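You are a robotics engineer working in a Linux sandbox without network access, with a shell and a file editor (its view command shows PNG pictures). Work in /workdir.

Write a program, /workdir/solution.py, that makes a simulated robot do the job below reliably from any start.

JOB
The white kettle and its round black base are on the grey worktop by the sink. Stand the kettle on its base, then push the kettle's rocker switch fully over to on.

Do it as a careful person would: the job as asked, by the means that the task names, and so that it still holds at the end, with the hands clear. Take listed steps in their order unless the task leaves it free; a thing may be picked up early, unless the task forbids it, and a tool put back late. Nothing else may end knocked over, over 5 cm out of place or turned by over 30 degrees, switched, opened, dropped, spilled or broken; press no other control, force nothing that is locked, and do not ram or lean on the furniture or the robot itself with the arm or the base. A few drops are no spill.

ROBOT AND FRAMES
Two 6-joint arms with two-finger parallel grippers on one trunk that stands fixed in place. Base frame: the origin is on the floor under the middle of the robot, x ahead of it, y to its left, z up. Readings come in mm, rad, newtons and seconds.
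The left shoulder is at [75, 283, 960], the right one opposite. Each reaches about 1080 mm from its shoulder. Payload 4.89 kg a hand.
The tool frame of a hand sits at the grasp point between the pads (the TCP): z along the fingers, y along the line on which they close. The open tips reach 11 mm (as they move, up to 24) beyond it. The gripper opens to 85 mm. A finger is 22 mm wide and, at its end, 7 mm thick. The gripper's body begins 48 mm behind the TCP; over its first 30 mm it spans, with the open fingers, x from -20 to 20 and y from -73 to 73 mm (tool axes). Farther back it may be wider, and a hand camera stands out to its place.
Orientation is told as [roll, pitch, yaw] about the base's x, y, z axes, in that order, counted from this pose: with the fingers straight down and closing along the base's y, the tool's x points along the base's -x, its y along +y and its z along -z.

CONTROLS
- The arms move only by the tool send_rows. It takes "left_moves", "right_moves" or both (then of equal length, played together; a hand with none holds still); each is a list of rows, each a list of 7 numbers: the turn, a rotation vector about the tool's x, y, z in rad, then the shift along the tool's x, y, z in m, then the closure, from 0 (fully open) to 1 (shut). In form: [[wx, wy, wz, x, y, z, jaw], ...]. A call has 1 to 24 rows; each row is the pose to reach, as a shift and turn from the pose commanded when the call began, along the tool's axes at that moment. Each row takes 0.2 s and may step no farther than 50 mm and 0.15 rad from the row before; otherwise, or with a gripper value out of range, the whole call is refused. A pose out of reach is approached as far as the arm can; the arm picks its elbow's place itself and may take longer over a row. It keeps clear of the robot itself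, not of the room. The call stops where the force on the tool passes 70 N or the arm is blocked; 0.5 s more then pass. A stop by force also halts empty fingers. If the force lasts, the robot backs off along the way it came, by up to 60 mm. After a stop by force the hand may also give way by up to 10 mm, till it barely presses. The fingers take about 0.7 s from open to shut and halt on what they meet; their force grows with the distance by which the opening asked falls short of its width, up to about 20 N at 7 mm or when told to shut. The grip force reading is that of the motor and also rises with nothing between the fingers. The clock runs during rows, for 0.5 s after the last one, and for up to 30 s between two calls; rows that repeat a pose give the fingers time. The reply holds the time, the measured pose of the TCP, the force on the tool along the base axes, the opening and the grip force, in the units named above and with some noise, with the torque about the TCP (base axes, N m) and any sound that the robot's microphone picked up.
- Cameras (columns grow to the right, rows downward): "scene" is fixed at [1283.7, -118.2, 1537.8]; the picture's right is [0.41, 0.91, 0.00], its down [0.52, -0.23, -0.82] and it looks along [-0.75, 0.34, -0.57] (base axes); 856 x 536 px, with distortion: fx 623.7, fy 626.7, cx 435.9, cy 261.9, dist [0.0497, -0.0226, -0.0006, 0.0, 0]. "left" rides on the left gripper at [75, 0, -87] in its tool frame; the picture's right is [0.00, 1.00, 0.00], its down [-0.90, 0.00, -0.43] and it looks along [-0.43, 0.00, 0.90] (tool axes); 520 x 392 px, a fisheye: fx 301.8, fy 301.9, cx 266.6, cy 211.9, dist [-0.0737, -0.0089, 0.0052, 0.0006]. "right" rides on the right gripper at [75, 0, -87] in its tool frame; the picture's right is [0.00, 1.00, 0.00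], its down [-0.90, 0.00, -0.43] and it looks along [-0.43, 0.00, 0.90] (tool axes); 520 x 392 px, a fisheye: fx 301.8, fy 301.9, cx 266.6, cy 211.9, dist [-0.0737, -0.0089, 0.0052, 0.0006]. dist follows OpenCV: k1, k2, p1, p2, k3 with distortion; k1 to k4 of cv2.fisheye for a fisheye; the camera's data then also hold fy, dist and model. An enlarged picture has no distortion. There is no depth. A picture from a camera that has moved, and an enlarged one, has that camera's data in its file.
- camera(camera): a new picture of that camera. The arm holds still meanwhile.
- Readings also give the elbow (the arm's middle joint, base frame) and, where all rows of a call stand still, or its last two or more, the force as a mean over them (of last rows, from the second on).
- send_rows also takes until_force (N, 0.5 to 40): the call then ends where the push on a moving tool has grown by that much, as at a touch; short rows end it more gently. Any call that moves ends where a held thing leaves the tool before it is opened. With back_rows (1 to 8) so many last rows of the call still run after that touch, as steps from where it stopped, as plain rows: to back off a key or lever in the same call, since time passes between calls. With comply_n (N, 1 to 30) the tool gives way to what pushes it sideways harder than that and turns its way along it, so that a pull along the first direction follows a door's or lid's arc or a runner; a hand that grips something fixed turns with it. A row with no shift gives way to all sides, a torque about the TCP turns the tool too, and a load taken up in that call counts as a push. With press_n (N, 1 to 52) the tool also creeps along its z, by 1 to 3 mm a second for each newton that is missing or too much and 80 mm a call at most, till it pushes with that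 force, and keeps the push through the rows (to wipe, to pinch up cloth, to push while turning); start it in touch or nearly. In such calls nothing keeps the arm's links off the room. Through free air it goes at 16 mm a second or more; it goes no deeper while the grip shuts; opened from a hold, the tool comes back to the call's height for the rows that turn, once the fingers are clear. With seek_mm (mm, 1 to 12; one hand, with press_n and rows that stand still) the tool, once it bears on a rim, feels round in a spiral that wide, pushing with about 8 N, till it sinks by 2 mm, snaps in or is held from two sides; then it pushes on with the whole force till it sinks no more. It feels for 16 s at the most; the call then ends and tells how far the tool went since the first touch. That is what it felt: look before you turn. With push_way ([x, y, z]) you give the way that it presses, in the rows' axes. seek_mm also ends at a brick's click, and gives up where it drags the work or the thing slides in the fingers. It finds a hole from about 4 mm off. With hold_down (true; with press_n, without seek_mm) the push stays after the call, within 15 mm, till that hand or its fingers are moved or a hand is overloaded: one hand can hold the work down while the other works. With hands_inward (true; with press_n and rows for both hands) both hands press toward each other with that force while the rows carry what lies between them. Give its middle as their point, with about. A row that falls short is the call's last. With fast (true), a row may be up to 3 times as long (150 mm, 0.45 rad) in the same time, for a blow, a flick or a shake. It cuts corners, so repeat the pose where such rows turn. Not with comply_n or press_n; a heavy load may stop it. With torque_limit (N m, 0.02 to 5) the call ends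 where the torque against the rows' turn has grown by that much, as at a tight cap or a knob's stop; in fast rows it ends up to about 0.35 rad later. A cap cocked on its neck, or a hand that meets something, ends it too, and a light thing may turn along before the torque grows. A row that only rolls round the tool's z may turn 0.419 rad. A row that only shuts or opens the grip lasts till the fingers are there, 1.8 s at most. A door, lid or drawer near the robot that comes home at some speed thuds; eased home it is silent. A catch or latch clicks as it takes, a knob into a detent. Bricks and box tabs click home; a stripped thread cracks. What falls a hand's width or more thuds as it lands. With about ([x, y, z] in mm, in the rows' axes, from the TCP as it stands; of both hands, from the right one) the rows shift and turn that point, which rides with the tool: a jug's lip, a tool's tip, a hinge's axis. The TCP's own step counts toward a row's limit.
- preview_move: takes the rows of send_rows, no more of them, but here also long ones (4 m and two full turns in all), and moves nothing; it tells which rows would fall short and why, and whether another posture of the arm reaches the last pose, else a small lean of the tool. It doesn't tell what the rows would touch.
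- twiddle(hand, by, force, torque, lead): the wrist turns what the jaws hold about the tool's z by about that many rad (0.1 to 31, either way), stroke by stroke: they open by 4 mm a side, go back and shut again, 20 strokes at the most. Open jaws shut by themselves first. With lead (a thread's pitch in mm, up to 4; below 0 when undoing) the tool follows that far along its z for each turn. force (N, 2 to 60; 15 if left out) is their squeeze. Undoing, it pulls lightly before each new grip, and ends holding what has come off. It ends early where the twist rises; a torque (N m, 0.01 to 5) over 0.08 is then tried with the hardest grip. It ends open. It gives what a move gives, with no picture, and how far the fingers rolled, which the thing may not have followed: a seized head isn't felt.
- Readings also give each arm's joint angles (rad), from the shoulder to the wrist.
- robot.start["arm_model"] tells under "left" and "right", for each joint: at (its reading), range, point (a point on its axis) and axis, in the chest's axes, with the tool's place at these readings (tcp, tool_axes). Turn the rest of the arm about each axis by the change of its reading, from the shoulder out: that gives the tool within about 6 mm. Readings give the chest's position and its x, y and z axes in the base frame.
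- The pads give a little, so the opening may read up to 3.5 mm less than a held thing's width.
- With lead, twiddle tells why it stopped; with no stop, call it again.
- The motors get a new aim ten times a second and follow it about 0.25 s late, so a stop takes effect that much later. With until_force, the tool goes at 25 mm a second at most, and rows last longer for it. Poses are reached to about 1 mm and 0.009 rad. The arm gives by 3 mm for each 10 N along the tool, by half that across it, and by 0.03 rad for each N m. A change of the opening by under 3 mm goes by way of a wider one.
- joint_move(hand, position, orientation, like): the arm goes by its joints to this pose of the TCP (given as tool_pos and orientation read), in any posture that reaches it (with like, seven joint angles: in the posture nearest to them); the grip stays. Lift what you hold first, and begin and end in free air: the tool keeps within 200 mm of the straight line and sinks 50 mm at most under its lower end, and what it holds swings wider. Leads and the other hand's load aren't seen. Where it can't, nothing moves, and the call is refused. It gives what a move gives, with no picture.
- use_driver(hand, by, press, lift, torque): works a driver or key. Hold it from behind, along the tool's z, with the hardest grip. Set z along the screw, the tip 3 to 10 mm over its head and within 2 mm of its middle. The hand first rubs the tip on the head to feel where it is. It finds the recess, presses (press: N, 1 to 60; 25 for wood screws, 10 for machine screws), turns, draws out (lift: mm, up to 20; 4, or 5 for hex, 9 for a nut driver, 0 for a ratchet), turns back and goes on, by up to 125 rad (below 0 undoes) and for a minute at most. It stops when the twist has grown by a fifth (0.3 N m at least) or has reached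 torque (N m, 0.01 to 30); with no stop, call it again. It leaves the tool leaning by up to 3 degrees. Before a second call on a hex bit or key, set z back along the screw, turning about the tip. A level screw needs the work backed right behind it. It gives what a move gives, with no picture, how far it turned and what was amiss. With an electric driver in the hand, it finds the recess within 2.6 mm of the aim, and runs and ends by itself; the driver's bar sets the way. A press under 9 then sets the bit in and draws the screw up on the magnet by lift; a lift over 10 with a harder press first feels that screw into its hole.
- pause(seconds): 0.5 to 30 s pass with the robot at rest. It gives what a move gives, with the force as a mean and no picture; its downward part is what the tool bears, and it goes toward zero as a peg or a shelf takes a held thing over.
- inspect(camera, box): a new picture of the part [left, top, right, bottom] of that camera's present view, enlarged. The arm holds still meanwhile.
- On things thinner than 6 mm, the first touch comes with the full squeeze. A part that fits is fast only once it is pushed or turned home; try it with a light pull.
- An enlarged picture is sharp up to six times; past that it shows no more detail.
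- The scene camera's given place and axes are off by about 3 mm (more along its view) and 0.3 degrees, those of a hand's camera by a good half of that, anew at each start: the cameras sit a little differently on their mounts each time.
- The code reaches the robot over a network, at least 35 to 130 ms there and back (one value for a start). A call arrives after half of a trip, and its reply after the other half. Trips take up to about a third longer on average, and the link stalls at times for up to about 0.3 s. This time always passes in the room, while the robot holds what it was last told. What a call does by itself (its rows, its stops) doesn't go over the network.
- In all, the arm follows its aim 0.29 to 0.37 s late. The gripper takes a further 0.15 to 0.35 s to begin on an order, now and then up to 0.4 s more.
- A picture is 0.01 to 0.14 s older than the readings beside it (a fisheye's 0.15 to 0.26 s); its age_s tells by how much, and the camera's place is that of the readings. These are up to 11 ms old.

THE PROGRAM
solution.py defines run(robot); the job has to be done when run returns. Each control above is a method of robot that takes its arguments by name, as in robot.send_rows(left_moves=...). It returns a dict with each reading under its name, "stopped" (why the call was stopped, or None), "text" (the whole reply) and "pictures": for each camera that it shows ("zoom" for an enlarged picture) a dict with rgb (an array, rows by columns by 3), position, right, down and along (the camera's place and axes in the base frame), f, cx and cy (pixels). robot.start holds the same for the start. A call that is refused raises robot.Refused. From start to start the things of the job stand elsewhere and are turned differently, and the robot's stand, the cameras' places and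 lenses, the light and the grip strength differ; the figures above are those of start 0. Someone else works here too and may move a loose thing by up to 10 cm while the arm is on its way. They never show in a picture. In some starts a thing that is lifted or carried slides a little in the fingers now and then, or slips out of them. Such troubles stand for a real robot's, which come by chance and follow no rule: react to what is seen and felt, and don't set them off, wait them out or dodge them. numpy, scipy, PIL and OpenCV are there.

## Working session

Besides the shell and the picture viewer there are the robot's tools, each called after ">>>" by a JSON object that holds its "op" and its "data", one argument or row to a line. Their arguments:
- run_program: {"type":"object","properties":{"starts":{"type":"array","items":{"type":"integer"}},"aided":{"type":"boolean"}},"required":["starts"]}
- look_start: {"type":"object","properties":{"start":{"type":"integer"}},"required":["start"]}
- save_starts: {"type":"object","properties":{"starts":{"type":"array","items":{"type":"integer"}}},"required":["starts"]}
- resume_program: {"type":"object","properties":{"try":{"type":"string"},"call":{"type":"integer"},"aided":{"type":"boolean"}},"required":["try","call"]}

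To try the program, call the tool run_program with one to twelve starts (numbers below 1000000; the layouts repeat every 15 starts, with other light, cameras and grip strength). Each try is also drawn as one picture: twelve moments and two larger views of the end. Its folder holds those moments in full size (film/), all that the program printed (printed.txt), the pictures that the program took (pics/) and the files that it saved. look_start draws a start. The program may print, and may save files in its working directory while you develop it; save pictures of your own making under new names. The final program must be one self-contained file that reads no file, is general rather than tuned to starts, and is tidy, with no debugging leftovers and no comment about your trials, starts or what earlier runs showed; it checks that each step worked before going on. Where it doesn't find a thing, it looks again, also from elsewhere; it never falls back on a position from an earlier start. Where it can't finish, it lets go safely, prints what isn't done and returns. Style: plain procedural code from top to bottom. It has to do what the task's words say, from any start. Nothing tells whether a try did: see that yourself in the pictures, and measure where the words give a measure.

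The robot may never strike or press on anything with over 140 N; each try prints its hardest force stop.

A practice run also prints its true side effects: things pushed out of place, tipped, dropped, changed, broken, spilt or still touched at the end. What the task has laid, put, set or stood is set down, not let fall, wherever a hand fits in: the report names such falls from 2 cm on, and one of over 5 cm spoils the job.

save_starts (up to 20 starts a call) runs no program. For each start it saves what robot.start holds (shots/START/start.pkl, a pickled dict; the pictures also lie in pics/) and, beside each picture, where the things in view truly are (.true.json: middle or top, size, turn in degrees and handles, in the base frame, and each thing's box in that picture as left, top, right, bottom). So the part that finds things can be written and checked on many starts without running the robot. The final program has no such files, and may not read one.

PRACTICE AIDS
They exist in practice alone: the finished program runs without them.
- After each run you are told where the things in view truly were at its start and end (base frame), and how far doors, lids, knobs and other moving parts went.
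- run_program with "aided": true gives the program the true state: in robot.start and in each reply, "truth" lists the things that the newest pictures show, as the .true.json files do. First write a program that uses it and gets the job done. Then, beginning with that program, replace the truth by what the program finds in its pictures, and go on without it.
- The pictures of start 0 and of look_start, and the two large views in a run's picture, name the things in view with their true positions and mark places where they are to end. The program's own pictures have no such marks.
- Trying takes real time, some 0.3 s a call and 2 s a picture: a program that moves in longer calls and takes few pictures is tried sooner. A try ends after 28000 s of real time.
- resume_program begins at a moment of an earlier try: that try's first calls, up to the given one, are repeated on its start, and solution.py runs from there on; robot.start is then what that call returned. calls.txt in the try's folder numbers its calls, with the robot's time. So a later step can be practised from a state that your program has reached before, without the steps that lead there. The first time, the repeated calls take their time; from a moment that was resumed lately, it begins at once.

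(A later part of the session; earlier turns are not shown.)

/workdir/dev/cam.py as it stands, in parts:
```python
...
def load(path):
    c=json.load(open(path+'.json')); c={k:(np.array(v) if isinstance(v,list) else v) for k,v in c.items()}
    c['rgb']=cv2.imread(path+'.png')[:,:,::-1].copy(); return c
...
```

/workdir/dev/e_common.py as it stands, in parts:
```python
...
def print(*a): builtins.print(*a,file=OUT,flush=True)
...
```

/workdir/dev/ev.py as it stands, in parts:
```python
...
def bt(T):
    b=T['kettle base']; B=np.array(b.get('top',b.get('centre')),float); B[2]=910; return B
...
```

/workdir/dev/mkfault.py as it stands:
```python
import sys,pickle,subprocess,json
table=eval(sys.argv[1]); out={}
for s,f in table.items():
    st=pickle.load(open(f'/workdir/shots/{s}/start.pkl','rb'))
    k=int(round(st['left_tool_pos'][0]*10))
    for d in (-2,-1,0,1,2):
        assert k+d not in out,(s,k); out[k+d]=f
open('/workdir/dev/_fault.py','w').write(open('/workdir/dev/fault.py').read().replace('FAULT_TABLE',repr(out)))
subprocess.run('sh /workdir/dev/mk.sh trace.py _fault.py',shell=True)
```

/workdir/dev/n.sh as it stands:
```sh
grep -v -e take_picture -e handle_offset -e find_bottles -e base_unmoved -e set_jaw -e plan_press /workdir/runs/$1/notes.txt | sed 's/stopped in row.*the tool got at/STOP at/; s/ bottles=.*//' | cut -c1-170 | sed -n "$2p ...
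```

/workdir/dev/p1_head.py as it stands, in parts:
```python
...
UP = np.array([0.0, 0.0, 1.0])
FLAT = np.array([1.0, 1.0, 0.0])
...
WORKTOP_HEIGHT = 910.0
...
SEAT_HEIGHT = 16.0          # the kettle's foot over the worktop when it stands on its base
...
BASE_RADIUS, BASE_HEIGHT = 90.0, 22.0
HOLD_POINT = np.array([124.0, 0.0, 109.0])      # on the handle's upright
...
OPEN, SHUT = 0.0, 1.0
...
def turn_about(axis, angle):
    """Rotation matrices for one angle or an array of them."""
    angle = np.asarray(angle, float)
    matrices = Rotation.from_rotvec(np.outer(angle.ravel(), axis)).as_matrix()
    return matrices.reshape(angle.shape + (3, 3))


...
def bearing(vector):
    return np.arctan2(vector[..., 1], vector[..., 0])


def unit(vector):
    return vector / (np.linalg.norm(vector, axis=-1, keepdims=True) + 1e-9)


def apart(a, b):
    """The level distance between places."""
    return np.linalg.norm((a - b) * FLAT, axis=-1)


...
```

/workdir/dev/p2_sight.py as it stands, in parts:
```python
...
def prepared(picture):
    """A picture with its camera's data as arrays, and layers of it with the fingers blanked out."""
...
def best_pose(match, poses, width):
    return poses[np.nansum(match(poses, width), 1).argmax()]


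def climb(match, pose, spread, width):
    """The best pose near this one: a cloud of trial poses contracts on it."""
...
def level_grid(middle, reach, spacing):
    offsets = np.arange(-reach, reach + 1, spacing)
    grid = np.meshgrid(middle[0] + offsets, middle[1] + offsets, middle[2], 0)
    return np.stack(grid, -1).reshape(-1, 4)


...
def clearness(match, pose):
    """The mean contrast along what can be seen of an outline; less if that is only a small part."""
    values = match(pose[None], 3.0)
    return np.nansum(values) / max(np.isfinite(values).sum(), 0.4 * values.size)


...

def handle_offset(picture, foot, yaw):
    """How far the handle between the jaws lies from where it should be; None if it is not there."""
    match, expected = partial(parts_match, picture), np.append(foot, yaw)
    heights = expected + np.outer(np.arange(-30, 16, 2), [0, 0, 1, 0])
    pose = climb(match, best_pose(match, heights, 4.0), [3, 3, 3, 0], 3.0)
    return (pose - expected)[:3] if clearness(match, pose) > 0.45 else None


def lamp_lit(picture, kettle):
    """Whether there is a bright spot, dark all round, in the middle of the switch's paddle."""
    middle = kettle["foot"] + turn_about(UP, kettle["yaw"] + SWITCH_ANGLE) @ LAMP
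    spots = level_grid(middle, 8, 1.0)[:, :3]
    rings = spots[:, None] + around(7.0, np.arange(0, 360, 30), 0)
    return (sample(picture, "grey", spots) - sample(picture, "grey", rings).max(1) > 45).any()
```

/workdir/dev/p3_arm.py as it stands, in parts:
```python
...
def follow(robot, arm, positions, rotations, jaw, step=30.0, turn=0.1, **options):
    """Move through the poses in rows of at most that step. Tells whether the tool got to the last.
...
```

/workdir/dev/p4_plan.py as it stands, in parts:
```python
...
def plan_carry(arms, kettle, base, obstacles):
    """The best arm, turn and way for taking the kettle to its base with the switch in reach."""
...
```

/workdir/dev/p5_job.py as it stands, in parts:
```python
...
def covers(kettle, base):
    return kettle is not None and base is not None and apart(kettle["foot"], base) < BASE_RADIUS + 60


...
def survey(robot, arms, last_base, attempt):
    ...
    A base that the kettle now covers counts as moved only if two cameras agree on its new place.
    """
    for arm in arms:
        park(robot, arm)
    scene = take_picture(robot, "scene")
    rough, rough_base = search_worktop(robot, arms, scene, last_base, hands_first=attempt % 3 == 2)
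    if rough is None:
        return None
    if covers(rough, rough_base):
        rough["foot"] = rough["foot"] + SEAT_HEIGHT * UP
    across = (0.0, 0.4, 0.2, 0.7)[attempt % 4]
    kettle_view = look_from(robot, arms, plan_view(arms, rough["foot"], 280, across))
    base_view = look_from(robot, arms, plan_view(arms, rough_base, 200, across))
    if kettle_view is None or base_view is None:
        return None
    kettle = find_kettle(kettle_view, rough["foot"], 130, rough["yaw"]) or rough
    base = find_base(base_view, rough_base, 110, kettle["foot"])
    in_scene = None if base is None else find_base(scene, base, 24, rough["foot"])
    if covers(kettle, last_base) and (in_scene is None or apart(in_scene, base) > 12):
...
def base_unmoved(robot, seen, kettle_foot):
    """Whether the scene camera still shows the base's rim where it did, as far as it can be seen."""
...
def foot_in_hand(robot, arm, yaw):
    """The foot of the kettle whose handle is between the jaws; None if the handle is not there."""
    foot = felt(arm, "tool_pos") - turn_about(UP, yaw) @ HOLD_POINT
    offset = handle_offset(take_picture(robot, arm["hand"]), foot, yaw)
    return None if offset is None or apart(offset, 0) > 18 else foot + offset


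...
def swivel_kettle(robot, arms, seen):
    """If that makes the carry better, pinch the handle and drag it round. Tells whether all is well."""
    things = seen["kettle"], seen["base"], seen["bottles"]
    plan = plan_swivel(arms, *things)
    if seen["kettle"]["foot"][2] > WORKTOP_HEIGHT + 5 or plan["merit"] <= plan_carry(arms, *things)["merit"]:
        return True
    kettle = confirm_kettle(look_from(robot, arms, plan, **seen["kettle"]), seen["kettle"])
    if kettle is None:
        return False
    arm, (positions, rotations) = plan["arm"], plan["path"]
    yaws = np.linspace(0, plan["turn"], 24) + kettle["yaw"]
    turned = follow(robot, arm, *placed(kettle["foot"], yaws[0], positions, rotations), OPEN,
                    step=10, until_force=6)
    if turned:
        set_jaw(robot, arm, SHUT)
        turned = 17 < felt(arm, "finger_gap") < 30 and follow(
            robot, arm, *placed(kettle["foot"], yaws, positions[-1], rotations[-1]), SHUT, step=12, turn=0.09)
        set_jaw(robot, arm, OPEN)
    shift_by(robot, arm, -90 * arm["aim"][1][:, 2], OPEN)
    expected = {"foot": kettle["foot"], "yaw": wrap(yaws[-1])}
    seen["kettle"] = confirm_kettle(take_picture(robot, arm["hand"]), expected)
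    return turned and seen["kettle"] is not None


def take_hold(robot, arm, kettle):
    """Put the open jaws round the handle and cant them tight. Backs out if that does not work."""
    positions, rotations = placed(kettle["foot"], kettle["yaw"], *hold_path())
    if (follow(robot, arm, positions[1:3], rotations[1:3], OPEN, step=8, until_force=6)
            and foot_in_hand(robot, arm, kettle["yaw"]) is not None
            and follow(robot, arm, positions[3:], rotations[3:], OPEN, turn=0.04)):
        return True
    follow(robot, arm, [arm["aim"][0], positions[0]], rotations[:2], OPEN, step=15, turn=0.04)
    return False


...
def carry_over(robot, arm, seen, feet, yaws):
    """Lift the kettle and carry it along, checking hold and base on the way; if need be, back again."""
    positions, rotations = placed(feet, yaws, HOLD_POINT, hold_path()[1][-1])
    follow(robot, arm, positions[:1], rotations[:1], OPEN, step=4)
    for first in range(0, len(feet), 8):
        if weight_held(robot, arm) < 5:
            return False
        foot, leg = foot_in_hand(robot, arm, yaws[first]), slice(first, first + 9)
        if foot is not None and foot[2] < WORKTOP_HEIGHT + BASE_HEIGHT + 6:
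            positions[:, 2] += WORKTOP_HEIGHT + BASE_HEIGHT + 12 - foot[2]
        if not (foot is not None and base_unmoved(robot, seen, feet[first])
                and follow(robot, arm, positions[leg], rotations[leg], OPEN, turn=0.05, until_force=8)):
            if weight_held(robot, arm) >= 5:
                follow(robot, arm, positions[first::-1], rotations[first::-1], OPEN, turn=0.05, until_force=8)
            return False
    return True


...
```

View /workdir/runs/029_start38/film.png

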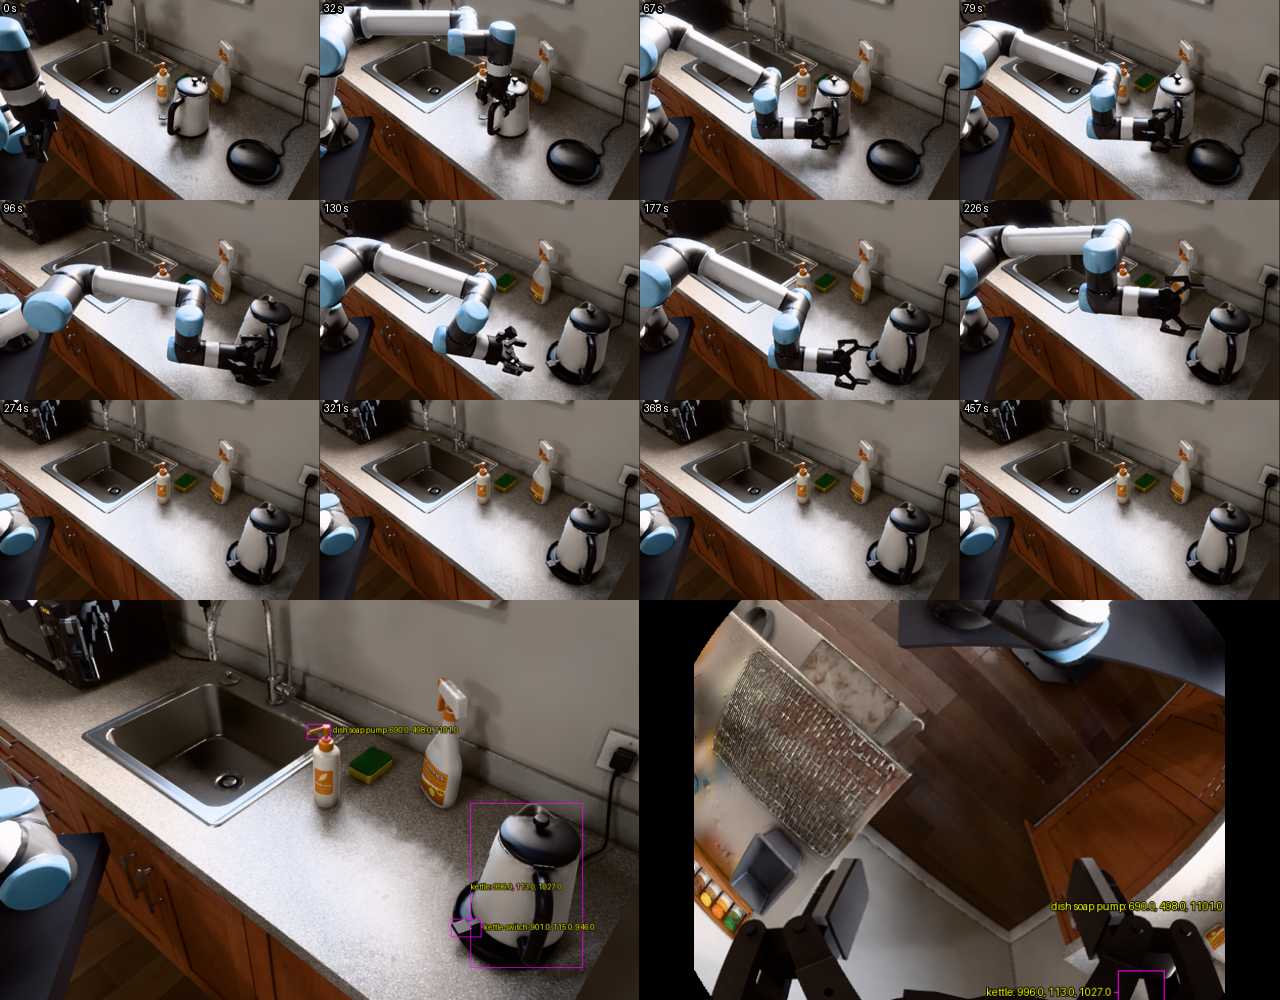

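```bash
cd /workdir && grep handle_offset runs/029_start38/notes.txt | tail -4; cat > dev/t15.py <<'EOF'
exec(open('/workdir/dev/ev.py').read())
import re
truth={}
for i in range(15):
    T=json.load(open(f'/workdir/shots/{i}/pics/000_scene.true.json'))['things']
    truth[i]=bt({t['name']:t for t in T})
E=[]
for d in sorted(glob.glob('/workdir/runs/02[23789]_*')):
    s=int(d.split('start')[1]); txt=open(d+'/notes.txt').read()
    m=re.findall(r'find_base \[(.*?)\]',txt)
    L=pickle.load(open(d+'/log.pkl','rb'))
    if s in (34,): continue
    b=np.array([[float(x) for x in k.split()] for k in m[:2]])
    e=b-truth[s%15]; pic=L[2]['pic']; v=unit((truth[s%15]-pic['position'])*FLAT); w=np.cross(UP,v)
    E.append([e[1]@v,e[1]@w,apart(truth[s%15],pic['position']),pic['position'][2]-910,apart(e[0],0)])
    print(s,np.round(E[-1],1),end=' | ')
E=np.array(E); print(); print(E.mean(0),E.std(0))
EOF
python3 dev/t15.py; grep -h -A8 hanging_yaw runs/027_start10*/notes.txt | grep -e follow -e weight | sed 's/stopped in row.*the tool got at/STOP at/' | cut -c1-110
```

```text
handle_offset None  
handle_offset None  
handle_offset None  
handle_offset None  
105 [  1.4  -0.9 237.6 468.2   2.5] | 109 [  0.5   1.9 237.1 468.7   1.4] | 114 [ -0.4   2.4 207.5 472.9  10.7] | 106 [  1.2   0.5 254.1 460.6   4.2] | 107 [  0.3   2.8 233.6 468.5   6.2] | 108 [  3.7   0.1 234.  468.3   3. ] | 110 [  0.2  -0.  592.8 469.1   2.4] | 111 [  3.5   0.7 242.  468.5   7.7] | 112 [  3.9   2.2 238.4 469.5   6.1] | 113 [  2.2   0.7 257.2 460.4   3.5] | 115 [  0.1   0.1 242.1 468.7   3.9] | 116 [  0.8   1.6 235.8 468.8   2.4] | 117 [  1.4  -0.8 241.  468.5   2.6] | 118 [  3.   -0.3 236.7 468.7   3. ] | 119 [  2.8  -0.9 246.7 468.7  10.2] | 1006 [  0.5   1.9 275.9 460.   19.1] | 1008 [  0.6   2.6 232.9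 468.4   4.6] | 1010 [ -3.5  -0.2 236.4 468.2   6.9] | 1012 [  0.8   0.4 247.3 468.6  10.7] | 1013 [  1.    0.5 253.2 460.5   4.9] | 1017 [  0.1   1.2 583.7 468.7   3. ] | 30 [ -0.3   3.1 234.7 468.8   5. ] | 31 [ -0.1  -0.7 273.2 460.2  15.6] | 32 [ -0.2  -0.4 236.9 468.2   2.5] | 33 [ -2.5   2.6 232.6 468.4  10.9] | 35 [ -0.6   0.6 244.5 468.3  10.9] | 36 [  0.4   3.1 231.  468.9   5.9] | 37 [  2.8   1.5 257.5 460.1   2.9] | 36 [  0.    2.7 231.3 468.9   5.9] | 38 [  3.2   4.2 249.6 460.    7.8] | 39 [  0.7  -1.  218.3 472.6   1.8] | 40 [ -1.2   0.6 234.  468.5   6.4] | 41 [  1.1  -0.  237.9 468.4   7. ] | 42 [  0.7   1.8 247.7 468.8  10.1] | 43 [  1.8   1.4 243.8 469.    8.3] | 
[  0.85   1.03 261.11 467.19   6.29] [ 1.61  1.36 81.53  3.6   3.99]
weight_held 13.8  
weight_held 0.7  
weight_held 13.9  
weight_held -8.2  
weight_held 13.6  
weight_held -4.1  
weight_held 13.6  
weight_held -1.5  
weight_held 13.2  
follow False STOP at [ 942.7   25.  1030.4] F [ 0.1  0.6 -4.3] for [ 943.   24. 1027.] 
weight_held 7.5  
weight_held 0.4  
weight_held 13.2  
weight_held 0.7  
```

```bash
cd /workdir && cat > dev/t16.py <<'EOF'
exec(open('/workdir/dev/ev.py').read())
from PIL import Image
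ims=[]
for d,n in (('027_start1013',13),('027_start1010',13),('029_start39',13),('027_start1006',13)):
    L=pickle.load(open(f'/workdir/runs/{d}/log.pkl','rb')); ims.append((255*(L[n]['pic']['rgb']/255.)**.7).astype(np.uint8)); print(L[n]['tag'])
Image.fromarray(np.vstack([np.hstack(ims[:2]),np.hstack(ims[2:])])).save('/workdir/dev/v.png')
EOF
python3 dev/t16.py
```

```text
left
left
right
left
```

View /workdir/dev/v.png

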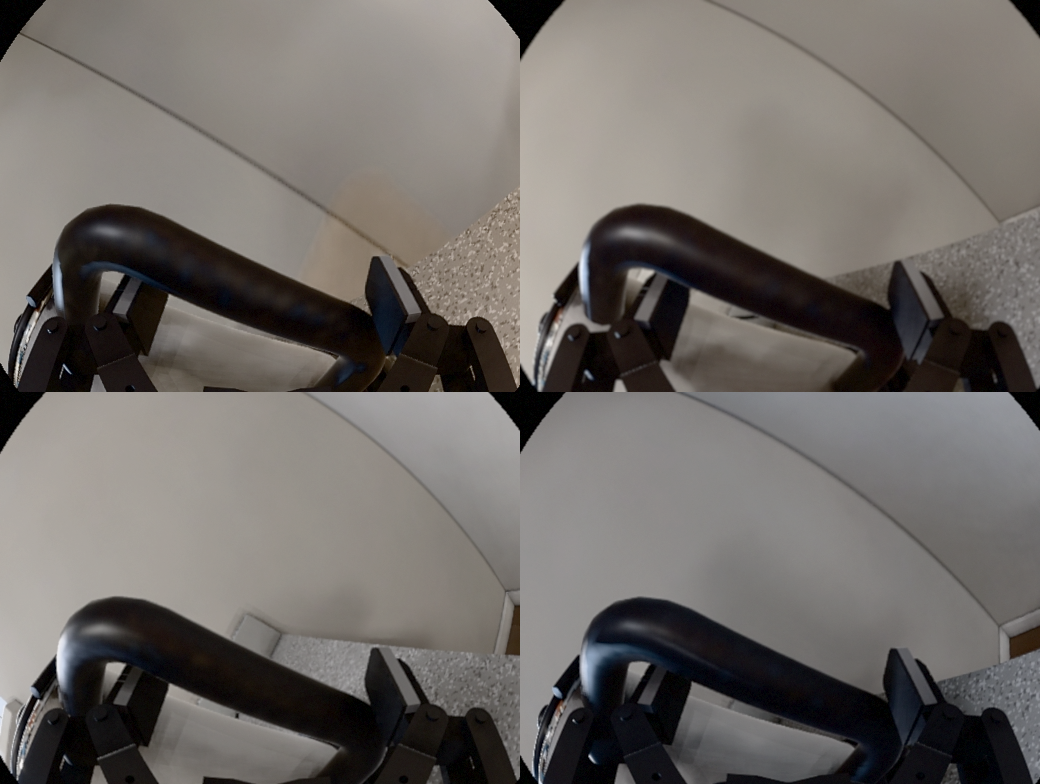

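```bash
cd /workdir && sh dev/n.sh 029_start40 24,52; echo ======; sh dev/n.sh 029_start42 16,50; echo; grep -n take_picture runs/029_start38/notes.txt | sed -n '14,24p' | awk '{print $3,$4}' | tr '\n' ' '; cat runs/029_start38/notes.txt | grep -A1 take_picture | grep -v '^--' | sed -n '27,44p' | cut -c1-100
```

```text
weight_held 12.9  
weight_held -0.6  
find_kettle {foot=[975.2 232.1 926. ] yaw=-97.5} [3.5 2.7 4.4] 
stand_kettle True  
find_kettle {foot=[966.9 229.5 926. ] yaw=-104.2} [4.7 3.9 5.4] 
find_base [937.7 257.8 910. ] 6.7 
check_seat False  
find_kettle {foot=[948.4 243.8 910. ] yaw=-107.4} [4.4 3.3 5.7] 
find_kettle {foot=[969.1 230.  926. ] yaw=-107.3} [5.7 4.7 6.9] 
find_base [938.8 258.  910. ] 5.7 
find_base None  
survey {kettle={foot=[969.1 230.  926. ] yaw=-107.3} base=[938.9 259.8 910. ]
plan_swivel {merit=-inf}  
swivel_kettle True  
find_kettle {foot=[974.8 232.4 926. ] yaw=-101.4} [3.7 2.8 4.7] 
foot_in_hand None  
take_hold False  
stand_kettle False  
find_kettle {foot=[988.  261.8 910. ] yaw=-100.9} [3.1 2.6 3.6] 
find_kettle {foot=[968.8 228.6 926. ] yaw=-107.8} [6. 4.9 7.4] 
find_base [938.5 258.5 910. ] 5.9 
find_base None  
survey {kettle={foot=[968.8 228.6 926. ] yaw=-107.8} base=[938.9 259.8 910. ]
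plan_swivel {merit=-inf}  
swivel_kettle True  
find_kettle {foot=[972.8 232.7 926. ] yaw=-100.5} [3.7 2.9 4.7] 
foot_in_hand None  
take_hold False  
stand_kettle False  
======
weight_held 13.5  
foot_in_hand [801.9 252.7 947.3]  
weight_held 14.2  
foot_in_hand [888.  239.8 944.8]  
weight_held 1.9  
carry_over False  
weight_held 1.4  
stand_kettle False  
find_kettle {foot=[894.5 255.4 910. ] yaw=-110.9} [4.9 3. 7.7] 
find_kettle {foot=[903.9 226.3 926. ] yaw=-111.} [6.3 5.4 7.3] 
find_base [1064.3  250.9  910. ] 4.5 
find_base None  
survey {kettle={foot=[903.9 226.3 926. ] yaw=-111.} base=[977.1 225.6 910. ]
plan_swivel {merit=-inf}  
swivel_kettle True  
find_kettle {foot=[910.7 223.8 926. ] yaw=-107.3} [4.3 3.1 5.6] 
foot_in_hand [904.7 232.8 901.1]  
take_hold True  
weight_held 13.6  
foot_in_hand None  
weight_held 13.8  
carry_over False  
weight_held 13.7  
weight_held 0.4  
stand_kettle False  
find_kettle {foot=[917.4 233.5 910. ] yaw=-109.4} [3.7 3.9 3.5] 
find_kettle {foot=[901.2 227.2 926. ] yaw=-110.3} [6.5 5.6 7.5] 
find_base [1039.8  215.   910. ] 5. 
find_base [965.8 223.9 910. ] 6. 
survey {kettle={foot=[901.2 227.2 926. ] yaw=-110.3} base=[977.1 225.6 910. ]
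plan_swivel {merit=-inf}  
swivel_kettle True  
find_kettle {foot=[908.3 226.  926. ] yaw=-106.2} [4.2 3. 5.5] 
foot_in_hand None  
take_hold False  

#13 left #14 left #15 left #16 scene #17 left #18 left #19 left #20 left #21 left #22 scene #23 left handle_offset [-5.8  3.6  0.5]  
take_picture <pic> #14 left 
find_kettle {foot=[1003.8  146.6  926. ] yaw=-97.2} [3.6 1.7 5.5] 
take_picture <pic> #15 left 
find_kettle {foot=[1011.6  148.4  926. ] yaw=-103.4} [4.6 6.1 3.3] 
take_picture <pic> #16 scene 
find_kettle None  
take_picture <pic> #17 left 
find_kettle {foot=[1035.2  148.2  910. ] yaw=-101.7} [3.7 4.2 3.] 
take_picture <pic> #18 left 
take_picture <pic> #19 left 
find_kettle {foot=[1007.2  147.2  926. ] yaw=-103.7} [6.1 5.3 7.1] 
take_picture <pic> #20 left 
find_kettle {foot=[1017.7  144.5  926. ] yaw=-101.3} [3.5 2.2 5.] 
take_picture <pic> #21 left 
handle_offset None  
take_picture <pic> #22 scene 
take_picture <pic> #23 left 
```

```bash
cd /workdir && cat > dev/t17.py <<'EOF'
exec(open('/workdir/dev/ev.py').read())
def P(d,n): return prepared(pickle.load(open(f'/workdir/runs/{d}/log.pkl','rb'))[n]['pic'])
def hp(p): return p[:3]+turn_about(UP,p[3])@HOLD_POINT
import re
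def seq(d):
    L=open(f'/workdir/runs/{d}/notes.txt').read().split('\n'); out=[]
    for i,l in enumerate(L):
        if l.startswith('take_picture') and L[i+1].startswith('find_kettle {') and i+3<len(L) and L[i+3].startswith('handle_offset'):
            m=re.search(r'foot=\[(.*?)\] yaw=(.*?)}',L[i+1]); out.append((int(l.split('#')[1].split()[0]),np.array([*map(float,m[1].split()),np.radians(float(m[2]))]),L[i+4]))
    return out
if __name__=='__main__':
  for d in ('029_start38','029_start40','029_start42','028_start32','029_start39','027_start1006','027_start1010'):
    for n,p,after in seq(d)[:3]:
        pic=P(d,n); whole=partial(kettle_match,pic); parts=partial(parts_match,pic)
        q=climb(whole,climb(whole,p,[6,6,6,.06],3.),[3,3,2,.03],2.)
        h=P(d,n+1); m=partial(parts_match,h)
        G=np.vstack([level_grid(p[:3]+z*UP,28,4.) for z in range(-30,19,4)])+[0,0,0,p[3]]
        r=climb(m,best_pose(m,G,4.),[3,3,3,0],3.)
        print(d[4:],n,'side',hp(p).round(),round(clearness(whole,p),2),'| zfree',hp(q).round(),np.degrees(q[3]).round(),round(clearness(whole,q),2),'| in hand',hp(r).round(),round(clearness(m,r),2),'|',after[13:30])
  for c,a,z in (((996,113),-105,1027),((954,200),-108,1031)):
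    a=np.radians(a); print('true',(np.array([*c,z-98+109])+92.5*np.array([np.cos(a),np.sin(a),0])).round())
EOF
python3 dev/t17.py
```

```text
start38 5 side [ 796.  218. 1019.] 0.44 | zfree [ 786.  216. 1023.] -95.0 0.59 | in hand [ 793.  222. 1023.] 0.86 | [801.1 344.5 913.
start38 20 side [ 993.   23. 1035.] 0.35 | zfree [ 968.   25. 1043.] -108.0 0.51 | in hand [ 982.   30. 1042.] 0.85 | None  
start38 27 side [ 993.   22. 1035.] 0.35 | zfree [ 978.   23. 1042.] -102.0 0.53 | in hand [ 980.   28. 1041.] 0.88 | None  
start40 5 side [ 702.  177. 1019.] 0.61 | zfree [ 702.  177. 1020.] -97.0 0.58 | in hand [ 708.  180. 1020.] 0.79 | [716.8 299.6 909.
start40 19 side [ 950.  111. 1035.] 0.37 | zfree [ 939.  112. 1041.] -102.0 0.44 | in hand [ 924.  114. 1042.] 0.72 | None  
start40 25 side [ 950.  111. 1035.] 0.37 | zfree [ 939.  111. 1041.] -102.0 0.44 | in hand [ 925.  115. 1042.] 0.71 | None  
start42 5 side [ 698.  143. 1019.] 0.62 | zfree [ 697.  143. 1021.] -98.0 0.62 | in hand [ 699.  143. 1020.] 0.9 | [717.7 265.5 910.
start42 16 side [ 874.  105. 1035.] 0.43 | zfree [ 852.  109. 1044.] -112.0 0.61 | in hand [ 859.  112. 1043.] 0.83 | [904.7 232.8 901.
start42 23 side [ 874.  107. 1035.] 0.42 | zfree [ 851.  111. 1044.] -111.0 0.6 | in hand [ 859.  114. 1043.] 0.81 | None  
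start32 5 side [ 677.   34. 1019.] 0.65 | zfree [ 677.   34. 1020.] -111.0 0.63 | in hand [ 680.   35. 1018.] 0.92 | [724.5 150.2 909.
start32 19 side [ 941.  146. 1035.] 0.44 | zfree [ 939.  145. 1038.] -100.0 0.54 | in hand [ 941.  150. 1038.] 0.85 | [962.9 272.4 929.
start39 5 side [ 727. -366. 1019.] 0.64 | zfree [ 727. -366. 1019.] -103.0 0.64 | in hand [ 732. -361. 1020.] 0.85 | [ 756.3 -242.   9
start39 19 side [ 711. -623. 1035.] 0.39 | zfree [ 703. -620. 1039.] -127.0 0.47 | in hand [ 712. -622. 1036.] 0.77 | [ 783.8 -520.4  9
start1006 5 side [ 644.  180. 1019.] 0.64 | zfree [ 644.  180. 1019.] -98.0 0.65 | in hand [ 645.  182. 1017.] 0.91 | [662.3 304.4 908.
start1010 5 side [ 642.   99. 1019.] 0.57 | zfree [ 642.   99. 1018.] -105.0 0.6 | in hand [ 642.   99. 1017.] 0.91 | [674.9 218.5 907.
true [ 972.   24. 1038.]
true [ 925.  112. 1042.]
```

```bash
cd /workdir && python3 - <<'EOF'
p='dev/p2_sight.py'; s=open(p).read()
a=s.index('def handle_offset'); b=s.index('def lamp_lit')
s=s[:a]+'''def find_handle(picture, foot, yaw):
    """How far the handle lies from that of a kettle on this foot; None if it is not near."""
    match = partial(parts_match, picture)
    grid = np.vstack([level_grid(foot + height * UP, 28, 4.0) for height in range(-30, 19, 4)])
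    pose = climb(match, best_pose(match, grid + [0, 0, 0, yaw], 4.0), [3, 3, 3, 0], 3.0)
    return pose[:3] - foot if clearness(match, pose) > 0.55 else None


'''+s[b:]
open(p,'w').write(s)
EOF
cat > dev/t18.py <<'EOF'
exec(open('/workdir/dev/ev.py').read())
import re
def hp(p): return p[:3]+turn_about(UP,p[3])@HOLD_POINT
res=[]; neg=[]
for d in sorted(glob.glob('/workdir/runs/02[3789]_*')):
    L=open(d+'/notes.txt').read().split('\n'); log=pickle.load(open(d+'/log.pkl','rb'))
    for i,l in enumerate(L):
        if not l.startswith('take_picture'): continue
        n=int(l.split('#')[1].split()[0]); pic=log[n]['pic']
        if log[n]['tag']=='scene': continue
        inhand=L[i+1].startswith('handle_offset')
        if not inhand and n not in (1,2,4): continue
        pic=prepared(pic)
        x=-0.9*pic['down']-0.43*pic['along']; z=-0.43*pic['down']+0.9*pic['along']; tcp=pic['position']-75*unit(x)+87*unit(z)
        yaw=bearing(z)-np.pi/2; foot=tcp-turn_about(UP,yaw)@HOLD_POINT
        m=partial(parts_match,pic); G=np.vstack([level_grid(foot+h*UP,28,4.) for h in range(-30,19,4)])+[0,0,0,yaw]
        r=climb(m,best_pose(m,G,4.),[3,3,3,0],3.); off=turn_about(UP,-yaw)@(r[:3]-foot); c=clearness(m,r)
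        if inhand:
            res.append([*off,c])
            if c<.65 or apart(off,0)>12 or 'None' in L[i+1]: print(d[14:],n,off.round(),round(c,2),L[i+1][14:40])
        else: neg.append(c)
res=np.array(res); print(len(res),np.median(res,0),np.percentile(res,[5,95],axis=0)); print('neg',np.sort(neg)[-6:])
EOF
time python3 dev/t18.py
```

```text
023_start106 6 [-9. 13.  2.] 0.79 [ 2.4  1.8 -0.8]  
023_start106 11 [-9. 16.  2.] 0.61 [-1.1  0.9  2.2]  
023_start107 13 [-9.  8.  3.] 0.8 [ 0.4  2.2 -2.5]  
023_start108 6 [-10.  11.   3.] 0.73 [ 1.5 -0.4 -0.4]  
023_start110 13 [-10.  13.   1.] 0.73 [-1.6 -0.3 -3.5]  
023_start110 26 [-9. 10.  3.] 0.71 [ 0.4  2.5 -2.5]  
023_start110 40 [-10.  11.   3.] 0.73 [-3.2  0.1 -3.6]  
023_start113 22 [-9.  9.  1.] 0.79 [ 4.1  3.1 -1.8]  
023_start113 36 [-9.  8.  2.] 0.8 [ 1.9  3.3 -2.1]  
023_start113 38 [-11.  11.   1.] 0.68 [-0.6  1.4 -3.7]  
023_start113 50 [-9. 10.  2.] 0.73 [-0.4  1.  -2.3]  
023_start115 7 [-10.   8.   4.] 0.8 [-1.2  3.6 -0.5]  
023_start115 9 [-10.   8.   4.] 0.81 [6.1 7.1 2.9]  
023_start117 6 [-9. 11.  3.] 0.79 [ 0.2 -0.  -1. ]  
023_start117 19 [-9. 10.  3.] 0.8 [3.5 3.6 1.3]  
023_start117 36 [-9.  9.  4.] 0.87 [-4.7 -0.8  2.4]  
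023_start117 38 [-9.  9.  4.] 0.86 [8.8 7.7 3.8]  
023_start117 47 [-10.  12.   2.] 0.8 [2.2 2.7 0.4]  
027_start1006 9 [-12.  12.   2.] 0.72 [-0.3  3.3 -2.7]  
027_start1006 13 [-12.  12.   1.] 0.76 [ 1.8  3.5 -2.7]  
027_start1008 9 [-15.  11.   4.] 0.74 [ 1.7  5.5 -1.8]  
027_start1017 10 [-10.  12.   4.] 0.75 [-2.7 -0.4 -1.7]  
027_start1017 12 [-9. 11.  4.] 0.76 [-0.3  0.6 -1. ]  
028_start30 17 [-10.   9.  -0.] 0.83 [ 2.   3.3 -4.6]  
028_start32 6 [-7. 11.  2.] 0.8 [ 2.3  0.3 -0.8]  
028_start32 8 [-6. 10.  2.] 0.82 [ 2.3 -0.5 -0.6]  
028_start33 7 [-12.  12.   1.] 0.76 [ 5.3  6.1 -2.3]  
028_start33 14 [-12.  12.   1.] 0.76 [ 5.2  6.1 -2.7]  
028_start33 16 [-12.  13.   1.] 0.75 [ 3.2  5.1 -3.5]  
028_start33 20 [-9.  9. -3.] 0.82 [ 8.6  7.  -2.7]  
028_start35 6 [-41.  41.   1.] 0.83 None  
028_start36 18 [-15.  -8.  19.] 0.58 None  
028_start37 9 [-10.  14.   3.] 0.66 [ 0.2  0.6 -3.6]  
029_start36 18 [-11. -10.  16.] 0.63 None  
029_start36 36 [ -5. -12.   2.] 0.75 None  
029_start36 41 [  0. -12.   6.] 0.77 [ -3.7   5.8 -20.7]  
029_start36 42 [ -7. -11.   3.] 0.73 None  
029_start36 49 [ -5. -12.   2.] 0.76 None  
029_start36 55 [-13.  -7.   9.] 0.62 None  
029_start36 61 [-11.  -7.   5.] 0.72 None  
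029_start38 21 [ -5. -13.   5.] 0.85 None  
029_start38 28 [ -4. -14.   6.] 0.88 None  
029_start38 34 [ -3. -15.   6.] 0.88 None  
029_start38 41 [ -3. -14.   6.] 0.87 None  
029_start38 48 [ -7. -10.   5.] 0.87 None  
029_start38 54 [ -4. -12.   7.] 0.87 None  
029_start38 60 [ -7. -12.   6.] 0.84 None  
029_start40 9 [-10.   9.   3.] 0.83 [-3.8  1.7  4.6]  
029_start40 13 [-9.  8.  3.] 0.82 [-2.6  0.3  2.6]  
029_start40 20 [  2. -26.   7.] 0.72 None  
029_start40 26 [  1. -25.   7.] 0.71 None  
029_start40 31 [  2. -34.   6.] 0.56 None  
029_start40 36 [  3. -32.   3.] 0.61 None  
029_start40 42 [  3. -28.   5.] 0.68 None  
029_start40 51 [ -9. -23.  -2.] 0.36 None  
029_start41 6 [-4. 11. -2.] 0.79 [ 2.5 -2.  -3.6]  
029_start41 13 [-7. 10. -2.] 0.83 [10.4  4.6 -1.6]  
029_start42 17 [ -2. -16.   9.] 0.83 [ -6.6   9.3 -24.2]  
029_start42 18 [-12.  -8.  11.] 0.63 None  
029_start42 24 [ -3. -16.   8.] 0.81 None  
029_start42 29 [ -2. -14.   9.] 0.82 [ -9.8   6.4 -23.3]  
029_start42 30 [-10. -11.  10.] 0.67 None  
264 [-3.95  1.86  1.26  0.84] [[ -9.95 -12.39  -3.7    0.69]
 [  0.73  11.12   6.95   0.93]]
neg [0.51 0.51 0.52 0.52 0.54 0.54]
real	1m41.900s
user	1m25.940s
sys	0m12.244s
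```

```bash
cd /workdir && python3 - <<'EOF'
p='dev/p2_sight.py'; s=open(p).read()
a=s.index('def find_handle'); b=s.index('def lamp_lit')
s=s[:a]+'''def handle_offset(picture, foot, yaw):
    """How far the handle between the jaws lies along them and upward; None if it is not there."""
    match = partial(parts_match, picture)
    offsets = np.array(list(product([0], range(-32, 33, 2), range(-30, 19, 2)))) @ turn_about(UP, yaw).T
    pose = best_pose(match, np.column_stack([foot + offsets, np.full(len(offsets), yaw)]), 3.0)
    return pose[:3] - foot if clearness(match, pose) > 0.45 else None


'''+s[b:]
open(p,'w').write(s)
s=open('dev/t18.py').read()
a=s.index("        m=partial(parts_match,pic); G="); b=s.index("        if inhand:\n")
s=s[:a]+'''        m=partial(parts_match,pic); O=np.array(list(product([0], range(-32, 33, 2), range(-30, 19, 2)))) @ turn_about(UP, yaw).T
        r=best_pose(m,np.column_stack([foot+O,np.full(len(O),yaw)]),3.); off=turn_about(UP,-yaw)@(r[:3]-foot); c=clearness(m,r)
'''+s[b:]
s=s.replace("c<.65 or apart(off,0)>12","c<.55 or np.linalg.norm(off)>9").replace("print(d[14:],n,off.round(),round(c,2),L[i+1][14:40])","print(d[14:].replace('start',''),n,off.round()[1:],round(c,2),'N' if 'None' in L[i+1] else '',end=' | ')")
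open('dev/t18.py','w').write(s)
EOF
time python3 dev/t18.py
```

```text
027_1013 11 [-10.   6.] 0.74  | 028_35 6 [-28.  10.] 0.45 N | 028_36 17 [-14.   6.] 0.68  | 028_36 18 [-20.  12.] 0.54 N | 029_36 17 [-14.   6.] 0.65  | 029_36 18 [-18.  10.] 0.53 N | 029_36 35 [-14.   6.] 0.8  | 029_36 36 [-16.   0.] 0.65 N | 029_36 41 [-12.   6.] 0.77  | 029_36 42 [-18.  14.] 0.54 N | 029_36 48 [-12.   6.] 0.76  | 029_36 49 [-16.   0.] 0.66 N | 029_36 54 [-14.   4.] 0.8  | 029_36 55 [-18.   2.] 0.58 N | 029_36 60 [-12.   4.] 0.77  | 029_36 61 [-16.   0.] 0.64 N | 029_38 6 [-10.   2.] 0.84  | 029_38 7 [-10.   0.] 0.86  | 029_38 9 [-10.  -2.] 0.84  | 029_38 11 [-10.   0.] 0.82  | 029_38 13 [-10.  -2.] 0.82  | 029_38 21 [-18.   4.] 0.88 N | 029_38 28 [-16.   4.] 0.8 N | 029_38 34 [-18.   6.] 0.87 N | 029_38 41 [-16.   4.] 0.8 N | 029_38 48 [-18.   2.] 0.87 N | 029_38 54 [-16.   6.] 0.86 N | 029_38 60 [-20.   4.] 0.86 N | 029_39 21 [-10.  -2.] 0.76  | 029_40 20 [-26.  10.] 0.65 N | 029_40 26 [-26.  10.] 0.68 N | 029_40 31 [-30.   2.] 0.52 N | 029_40 36 [-30.   4.] 0.56 N | 029_40 42 [-26.  10.] 0.64 N | 029_40 51 [-32. -30.] 0.27 N | 029_42 17 [-18.   8.] 0.82  | 029_42 18 [-18.   4.] 0.62 N | 029_42 24 [-18.   6.] 0.84 N | 029_42 29 [-16.   8.] 0.81  | 029_42 30 [-20.   4.] 0.58 N | 264 [ 0.   -2.   -2.    0.82] [[ -0.   -18.    -4.     0.65]
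 [  0.     4.     6.     0.91]]
neg [0.42 0.44 0.44 0.44 0.45 0.47]
real	0m26.394s
user	0m22.403s
sys	0m2.498s
```

```bash
cd /workdir && python3 - <<'EOF'
p='dev/p2_sight.py'; s=open(p).read()
s=s.replace("return pose[:3] - foot if clearness(match, pose) > 0.45 else None","return pose[:3] - foot if clearness(match, pose) > 0.5 else None")
open(p,'w').write(s)
p='dev/p5_job.py'; s=open(p).read()
def rep(a,b):
    global s
    assert s.count(a)==1,a
    s=s.replace(a,b)
rep("    return None if offset is None or apart(offset, 0) > 18 else foot + offset","    return None if offset is None else foot + offset")
rep('''    if (follow(robot, arm, positions[1:3], rotations[1:3], OPEN, step=8, until_force=6)
            and foot_in_hand(robot, arm, kettle["yaw"]) is not None
            and follow(robot, arm, positions[3:], rotations[3:], OPEN, turn=0.04)):
        return True
''','''    entered = follow(robot, arm, positions[1:3], rotations[1:3], OPEN, step=8, until_force=6)
    foot = foot_in_hand(robot, arm, kettle["yaw"]) if entered else None
    if foot is not None:
        if np.linalg.norm(foot - kettle["foot"]) > 7:
            positions[2:] += foot - kettle["foot"]
            kettle["foot"] = foot
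        if follow(robot, arm, positions[2:], rotations[2:], OPEN, step=4, turn=0.04):
            return True
''')
rep('''        if foot is not None and foot[2] < WORKTOP_HEIGHT + BASE_HEIGHT + 6:
            positions[:, 2] += WORKTOP_HEIGHT + BASE_HEIGHT + 12 - foot[2]
        if not (foot is not None and base_unmoved(robot, seen, feet[first])
''','''        held = foot is not None and apart(foot, feet[first]) < 22
        if held and foot[2] < WORKTOP_HEIGHT + BASE_HEIGHT + 6:
            positions[:, 2] += WORKTOP_HEIGHT + BASE_HEIGHT + 12 - foot[2]
        if not (held and base_unmoved(robot, seen, feet[first])
''')
rep('''    if covers(rough, rough_base):
        rough["foot"] = rough["foot"] + SEAT_HEIGHT * UP
''','''    if covers(rough, rough_base):   # it stands in the seat or on the rim
        rough["foot"] = rough["foot"] + (SEAT_HEIGHT + BASE_HEIGHT) / 2 * UP
''')
rep('''    if seen["kettle"]["foot"][2] > WORKTOP_HEIGHT + 5 or plan["merit"] <= plan_carry(arms, *things)["merit"]:''',
    '''    if covers(seen["kettle"], seen["base"]) or plan["merit"] <= plan_carry(arms, *things)["merit"]:''')
open(p,'w').write(s)
EOF
python3 dev/mkfault.py '{38:("miss",16,4),40:("miss",30,-35),42:("slip",3,18),44:("miss",-20,-8),30:("slip",2,18),31:("miss",-25,10),33:("slip",4,18)}'
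```

```text
(no output)
```

>>> {"op": "run_program", "data": {
  "starts": [38,40,42,44,30,31,33]
}}

```text
start 38: the program ran to its end; ended at 260 s after 121 calls; force stops 0; side effects: none; picture: runs/030_start38/film.png
truly, at the start (base frame, mm): kettle middle [771.0, 319.0, 1008.0], turned -134.0 degrees; kettle base top [989.0, 140.0, 927.0], turned -152.0 degrees; kettle switch middle [686.0, 369.0, 932.0], turned to -0.0 degrees (shut 0.0, open 14.0); dish soap pump middle [690.0, 498.0, 1101.0], slid to -0.0 (shut 0.0, open 12.0); dish soap bottle middle [699.0, 501.0, 996.0], turned -20.0 degrees; tap spout middle [531.0, 883.0, 1182.0], turned to 0.0 degrees (shut 0.0, open 60.0); kettle lid middle [791.0, 338.0, 1109.0], turned to -0.0 degrees (shut 0.0, open 82.0)
truly, at the end (base frame, mm): kettle middle [988.0, 112.0, 1024.0], turned -97.0 degrees; kettle switch middle [891.0, 101.0, 939.0], turned to 14.0 degrees (shut 0.0, open 14.0); dish soap pump middle [690.0, 498.0, 1101.0], slid to -0.0 (shut 0.0, open 12.0)
truly, parts that move: kettle switch turns from 0 (shut) to 14 (open) degrees: -0 at the start, -0 to 14 on the way, 14 at the end; dish soap pump slides from 0 (shut) to 12 (open) mm: -0 at the start, -0 to -0 on the way, -0 at the end; tap spout turns from 0 (shut) to 60 (open) degrees: 0 at the start, 0 to 0 on the way, 0 at the end; kettle lid turns from 0 (shut) to 82 (open) degrees: -0 at the start, -0 to -0 on the way, -0 at the end; spray bottle trigger turns from 0 (shut) to 20 (open) degrees: -0 at the start, -0 to -0 on the way, -0 at the end
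fault ('miss', 16, 4)
Done: the kettle stands on its base and is switched on.

start 40: the program ran to its end; ended at 259 s after 116 calls; force stops 0; side effects: none; picture: runs/030_start40/film.png
truly, at the start (base frame, mm): kettle middle [696.0, 327.0, 1008.0], turned 133.0 degrees; kettle base top [940.0, 259.0, 927.0], turned -135.0 degrees; kettle switch middle [750.0, 410.0, 932.0], turned to -0.0 degrees (shut 0.0, open 14.0); dish soap pump middle [655.0, 533.0, 1101.0], slid to -0.0 (shut 0.0, open 12.0); kettle lid middle [714.0, 306.0, 1109.0], turned to -0.0 degrees (shut 0.0, open 82.0); dish soap bottle middle [663.0, 536.0, 996.0], turned -20.0 degrees
truly, at the end (base frame, mm): kettle middle [940.0, 229.0, 1024.0], turned -88.0 degrees; kettle switch middle [846.0, 202.0, 939.0], turned to 14.0 degrees (shut 0.0, open 14.0); dish soap pump middle [655.0, 533.0, 1101.0], slid to -0.0 (shut 0.0, open 12.0)
truly, parts that move: kettle switch turns from 0 (shut) to 14 (open) degrees: -0 at the start, -0 to 14 on the way, 14 at the end; dish soap pump slides from 0 (shut) to 12 (open) mm: -0 at the start, -0 to -0 on the way, -0 at the end; kettle lid turns from 0 (shut) to 82 (open) degrees: -0 at the start, -0 to -0 on the way, -0 at the end; spray bottle trigger turns from 0 (shut) to 20 (open) degrees: -0 at the start, -0 to -0 on the way, -0 at the end
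fault ('miss', 30, -35)
Done: the kettle stands on its base and is switched on.

start 42: the program ran to its end; ended at 293 s after 130 calls; force stops 0; side effects: none; picture: runs/030_start42/film.png
truly, at the start (base frame, mm): kettle middle [686.0, 252.0, 1008.0], turned -158.0 degrees; kettle base top [976.0, 224.0, 927.0], turned -135.0 degrees; kettle switch middle [628.0, 333.0, 932.0], turned to -0.0 degrees (shut 0.0, open 14.0); dish soap pump middle [690.0, 498.0, 1101.0], slid to -0.0 (shut 0.0, open 12.0); kettle lid middle [712.0, 262.0, 1109.0], turned to -0.0 degrees (shut 0.0, open 82.0); dish soap bottle middle [699.0, 501.0, 996.0], turned -20.0 degrees; tap spout middle [531.0, 883.0, 1182.0], turned to 0.0 degrees (shut 0.0, open 60.0)
truly, at the end (base frame, mm): kettle middle [838.0, 177.0, 1018.0], turned -124.0 degrees; kettle base top [976.0, 224.0, 927.0], turned -135.0 degrees; kettle switch middle [771.0, 220.0, 922.0], turned to 0.0 degrees (shut 0.0, open 14.0); dish soap pump middle [690.0, 498.0, 1101.0], slid to -0.0 (shut 0.0, open 12.0)
truly, parts that move: kettle switch turns from 0 (shut) to 14 (open) degrees: -0 at the start, -0 to -0 on the way, 0 at the end; dish soap pump slides from 0 (shut) to 12 (open) mm: -0 at the start, -0 to -0 on the way, -0 at the end; kettle lid turns from 0 (shut) to 82 (open) degrees: -0 at the start, -0 to -0 on the way, -0 at the end; tap spout turns from 0 (shut) to 60 (open) degrees: 0 at the start, 0 to 0 on the way, 0 at the end; spray bottle trigger turns from 0 (shut) to 20 (open) degrees: -0 at the start, -0 to -0 on the way, -0 at the end
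fault ('slip', 3, 18)
Not done: the kettle was not seen to stand on its base, and is not switched on.

start 44: the program ran to its end; ended at 236 s after 113 calls; force stops 0; side effects: none; picture: runs/030_start44/film.png
truly, at the start (base frame, mm): kettle middle [710.0, 393.0, 1008.0], turned -127.0 degrees; kettle base top [940.0, 330.0, 927.0], turned -135.0 degrees; kettle switch middle [619.0, 432.0, 932.0], turned to -0.0 degrees (shut 0.0, open 14.0); dish soap pump middle [655.0, 604.0, 1101.0], slid to -0.0 (shut 0.0, open 12.0); kettle lid middle [727.0, 415.0, 1109.0], turned to -0.0 degrees (shut 0.0, open 82.0); dish soap bottle middle [663.0, 607.0, 996.0], turned -20.0 degrees
truly, at the end (base frame, mm): kettle middle [931.0, 298.0, 1024.0], turned -106.0 degrees; kettle switch middle [832.0, 302.0, 939.0], turned to 14.0 degrees (shut 0.0, open 14.0); dish soap pump middle [655.0, 604.0, 1101.0], slid to -0.0 (shut 0.0, open 12.0)
truly, parts that move: kettle switch turns from 0 (shut) to 14 (open) degrees: -0 at the start, -0 to 14 on the way, 14 at the end; dish soap pump slides from 0 (shut) to 12 (open) mm: -0 at the start, -0 to -0 on the way, -0 at the end; kettle lid turns from 0 (shut) to 82 (open) degrees: -0 at the start, -0 to -0 on the way, -0 at the end; spray bottle trigger turns from 0 (shut) to 20 (open) degrees: -0 at the start, -0 to -0 on the way, -0 at the end
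fault ('miss', -20, -8)
Done: the kettle stands on its base and is switched on.

start 30: the program ran to its end; ended at 422 s after 184 calls; force stops 0; side effects: none; picture: runs/030_start30/film.png
truly, at the start (base frame, mm): kettle middle [727.0, 179.0, 1008.0], turned 127.0 degrees; kettle base top [940.0, 259.0, 927.0], turned -135.0 degrees; kettle switch middle [789.0, 256.0, 932.0], turned to -0.0 degrees (shut 0.0, open 14.0); dish soap pump middle [655.0, 533.0, 1101.0], slid to -0.0 (shut 0.0, open 12.0); dish soap bottle middle [663.0, 536.0, 996.0], turned -20.0 degrees; kettle lid middle [743.0, 156.0, 1109.0], turned to -0.0 degrees (shut 0.0, open 82.0); sponge middle [778.0, 637.0, 926.0]
truly, at the end (base frame, mm): kettle middle [851.0, 142.0, 1020.0], turned -51.0 degrees; kettle base top [942.0, 260.0, 927.0], turned -136.0 degrees; kettle switch middle [803.0, 78.0, 924.0], turned to -0.0 degrees (shut 0.0, open 14.0); dish soap pump middle [655.0, 533.0, 1101.0], slid to -0.0 (shut 0.0, open 12.0)
truly, parts that move: kettle switch turns from 0 (shut) to 14 (open) degrees: -0 at the start, -0 to -0 on the way, -0 at the end; dish soap pump slides from 0 (shut) to 12 (open) mm: -0 at the start, -0 to -0 on the way, -0 at the end; kettle lid turns from 0 (shut) to 82 (open) degrees: -0 at the start, -0 to 12.2 on the way, -0 at the end; spray bottle trigger turns from 0 (shut) to 20 (open) degrees: -0 at the start, -0 to -0 on the way, -0 at the end
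fault ('slip', 2, 18)
Not done: the kettle was not seen to stand on its base, and is not switched on.

start 31: the program ran to its end; ended at 483 s after 208 calls; force stops 0; side effects: none; picture: runs/030_start31/film.png
truly, at the start (base frame, mm): kettle middle [632.0, 317.0, 1008.0], turned 153.0 degrees; kettle base top [1033.0, 243.0, 927.0], turned 0.0 degrees; kettle switch middle [655.0, 414.0, 932.0], turned to -0.0 degrees (shut 0.0, open 14.0); dish soap pump middle [655.0, 533.0, 1101.0], slid to -0.0 (shut 0.0, open 12.0); kettle lid middle [657.0, 304.0, 1109.0], turned to -0.0 degrees (shut 0.0, open 82.0); dish soap bottle middle [663.0, 536.0, 996.0], turned -20.0 degrees
truly, at the end (base frame, mm): kettle middle [1023.0, 213.0, 1024.0], turned -105.0 degrees; kettle switch middle [924.0, 215.0, 948.0], turned to 0.0 degrees (shut 0.0, open 14.0); dish soap pump middle [655.0, 533.0, 1101.0], slid to -0.0 (shut 0.0, open 12.0)
truly, parts that move: kettle switch turns from 0 (shut) to 14 (open) degrees: -0 at the start, -0 to 14 on the way, 0 at the end; dish soap pump slides from 0 (shut) to 12 (open) mm: -0 at the start, -0 to -0 on the way, -0 at the end; kettle lid turns from 0 (shut) to 82 (open) degrees: -0 at the start, -0 to -0 on the way, -0 at the end; spray bottle trigger turns from 0 (shut) to 20 (open) degrees: -0 at the start, -0 to -0 on the way, -0 at the end
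fault ('miss', -25, 10)
Not done: the kettle was not seen to stand on its base, and is not switched on.

start 33: the program ran to its end; ended at 169 s after 72 calls; force stops 0; side effects: none; picture: runs/030_start33/film.png
truly, at the start (base frame, mm): kettle middle [629.0, 315.0, 1008.0], turned 136.0 degrees; kettle base top [917.0, 264.0, 927.0], turned 139.0 degrees; kettle switch middle [678.0, 401.0, 932.0], turned to -0.0 degrees (shut 0.0, open 14.0); kettle lid middle [648.0, 295.0, 1109.0], turned to -0.0 degrees (shut 0.0, open 82.0); dish soap pump middle [655.0, 533.0, 1101.0], slid to -0.0 (shut 0.0, open 12.0); dish soap bottle middle [663.0, 536.0, 996.0], turned -20.0 degrees
truly, at the end (base frame, mm): kettle middle [912.0, 236.0, 1024.0], turned -94.0 degrees; kettle switch middle [815.0, 218.0, 939.0], turned to 14.0 degrees (shut 0.0, open 14.0); dish soap pump middle [655.0, 533.0, 1101.0], slid to -0.0 (shut 0.0, open 12.0)
truly, parts that move: kettle switch turns from 0 (shut) to 14 (open) degrees: -0 at the start, -0 to 14 on the way, 14 at the end; kettle lid turns from 0 (shut) to 82 (open) degrees: -0 at the start, -0 to -0 on the way, -0 at the end; dish soap pump slides from 0 (shut) to 12 (open) mm: -0 at the start, -0 to -0 on the way, -0 at the end; spray bottle trigger turns from 0 (shut) to 20 (open) degrees: -0 at the start, -0 to -0 on the way, -0 at the end
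fault ('slip', 4, 18)
Done: the kettle stands on its base and is switched on.
```

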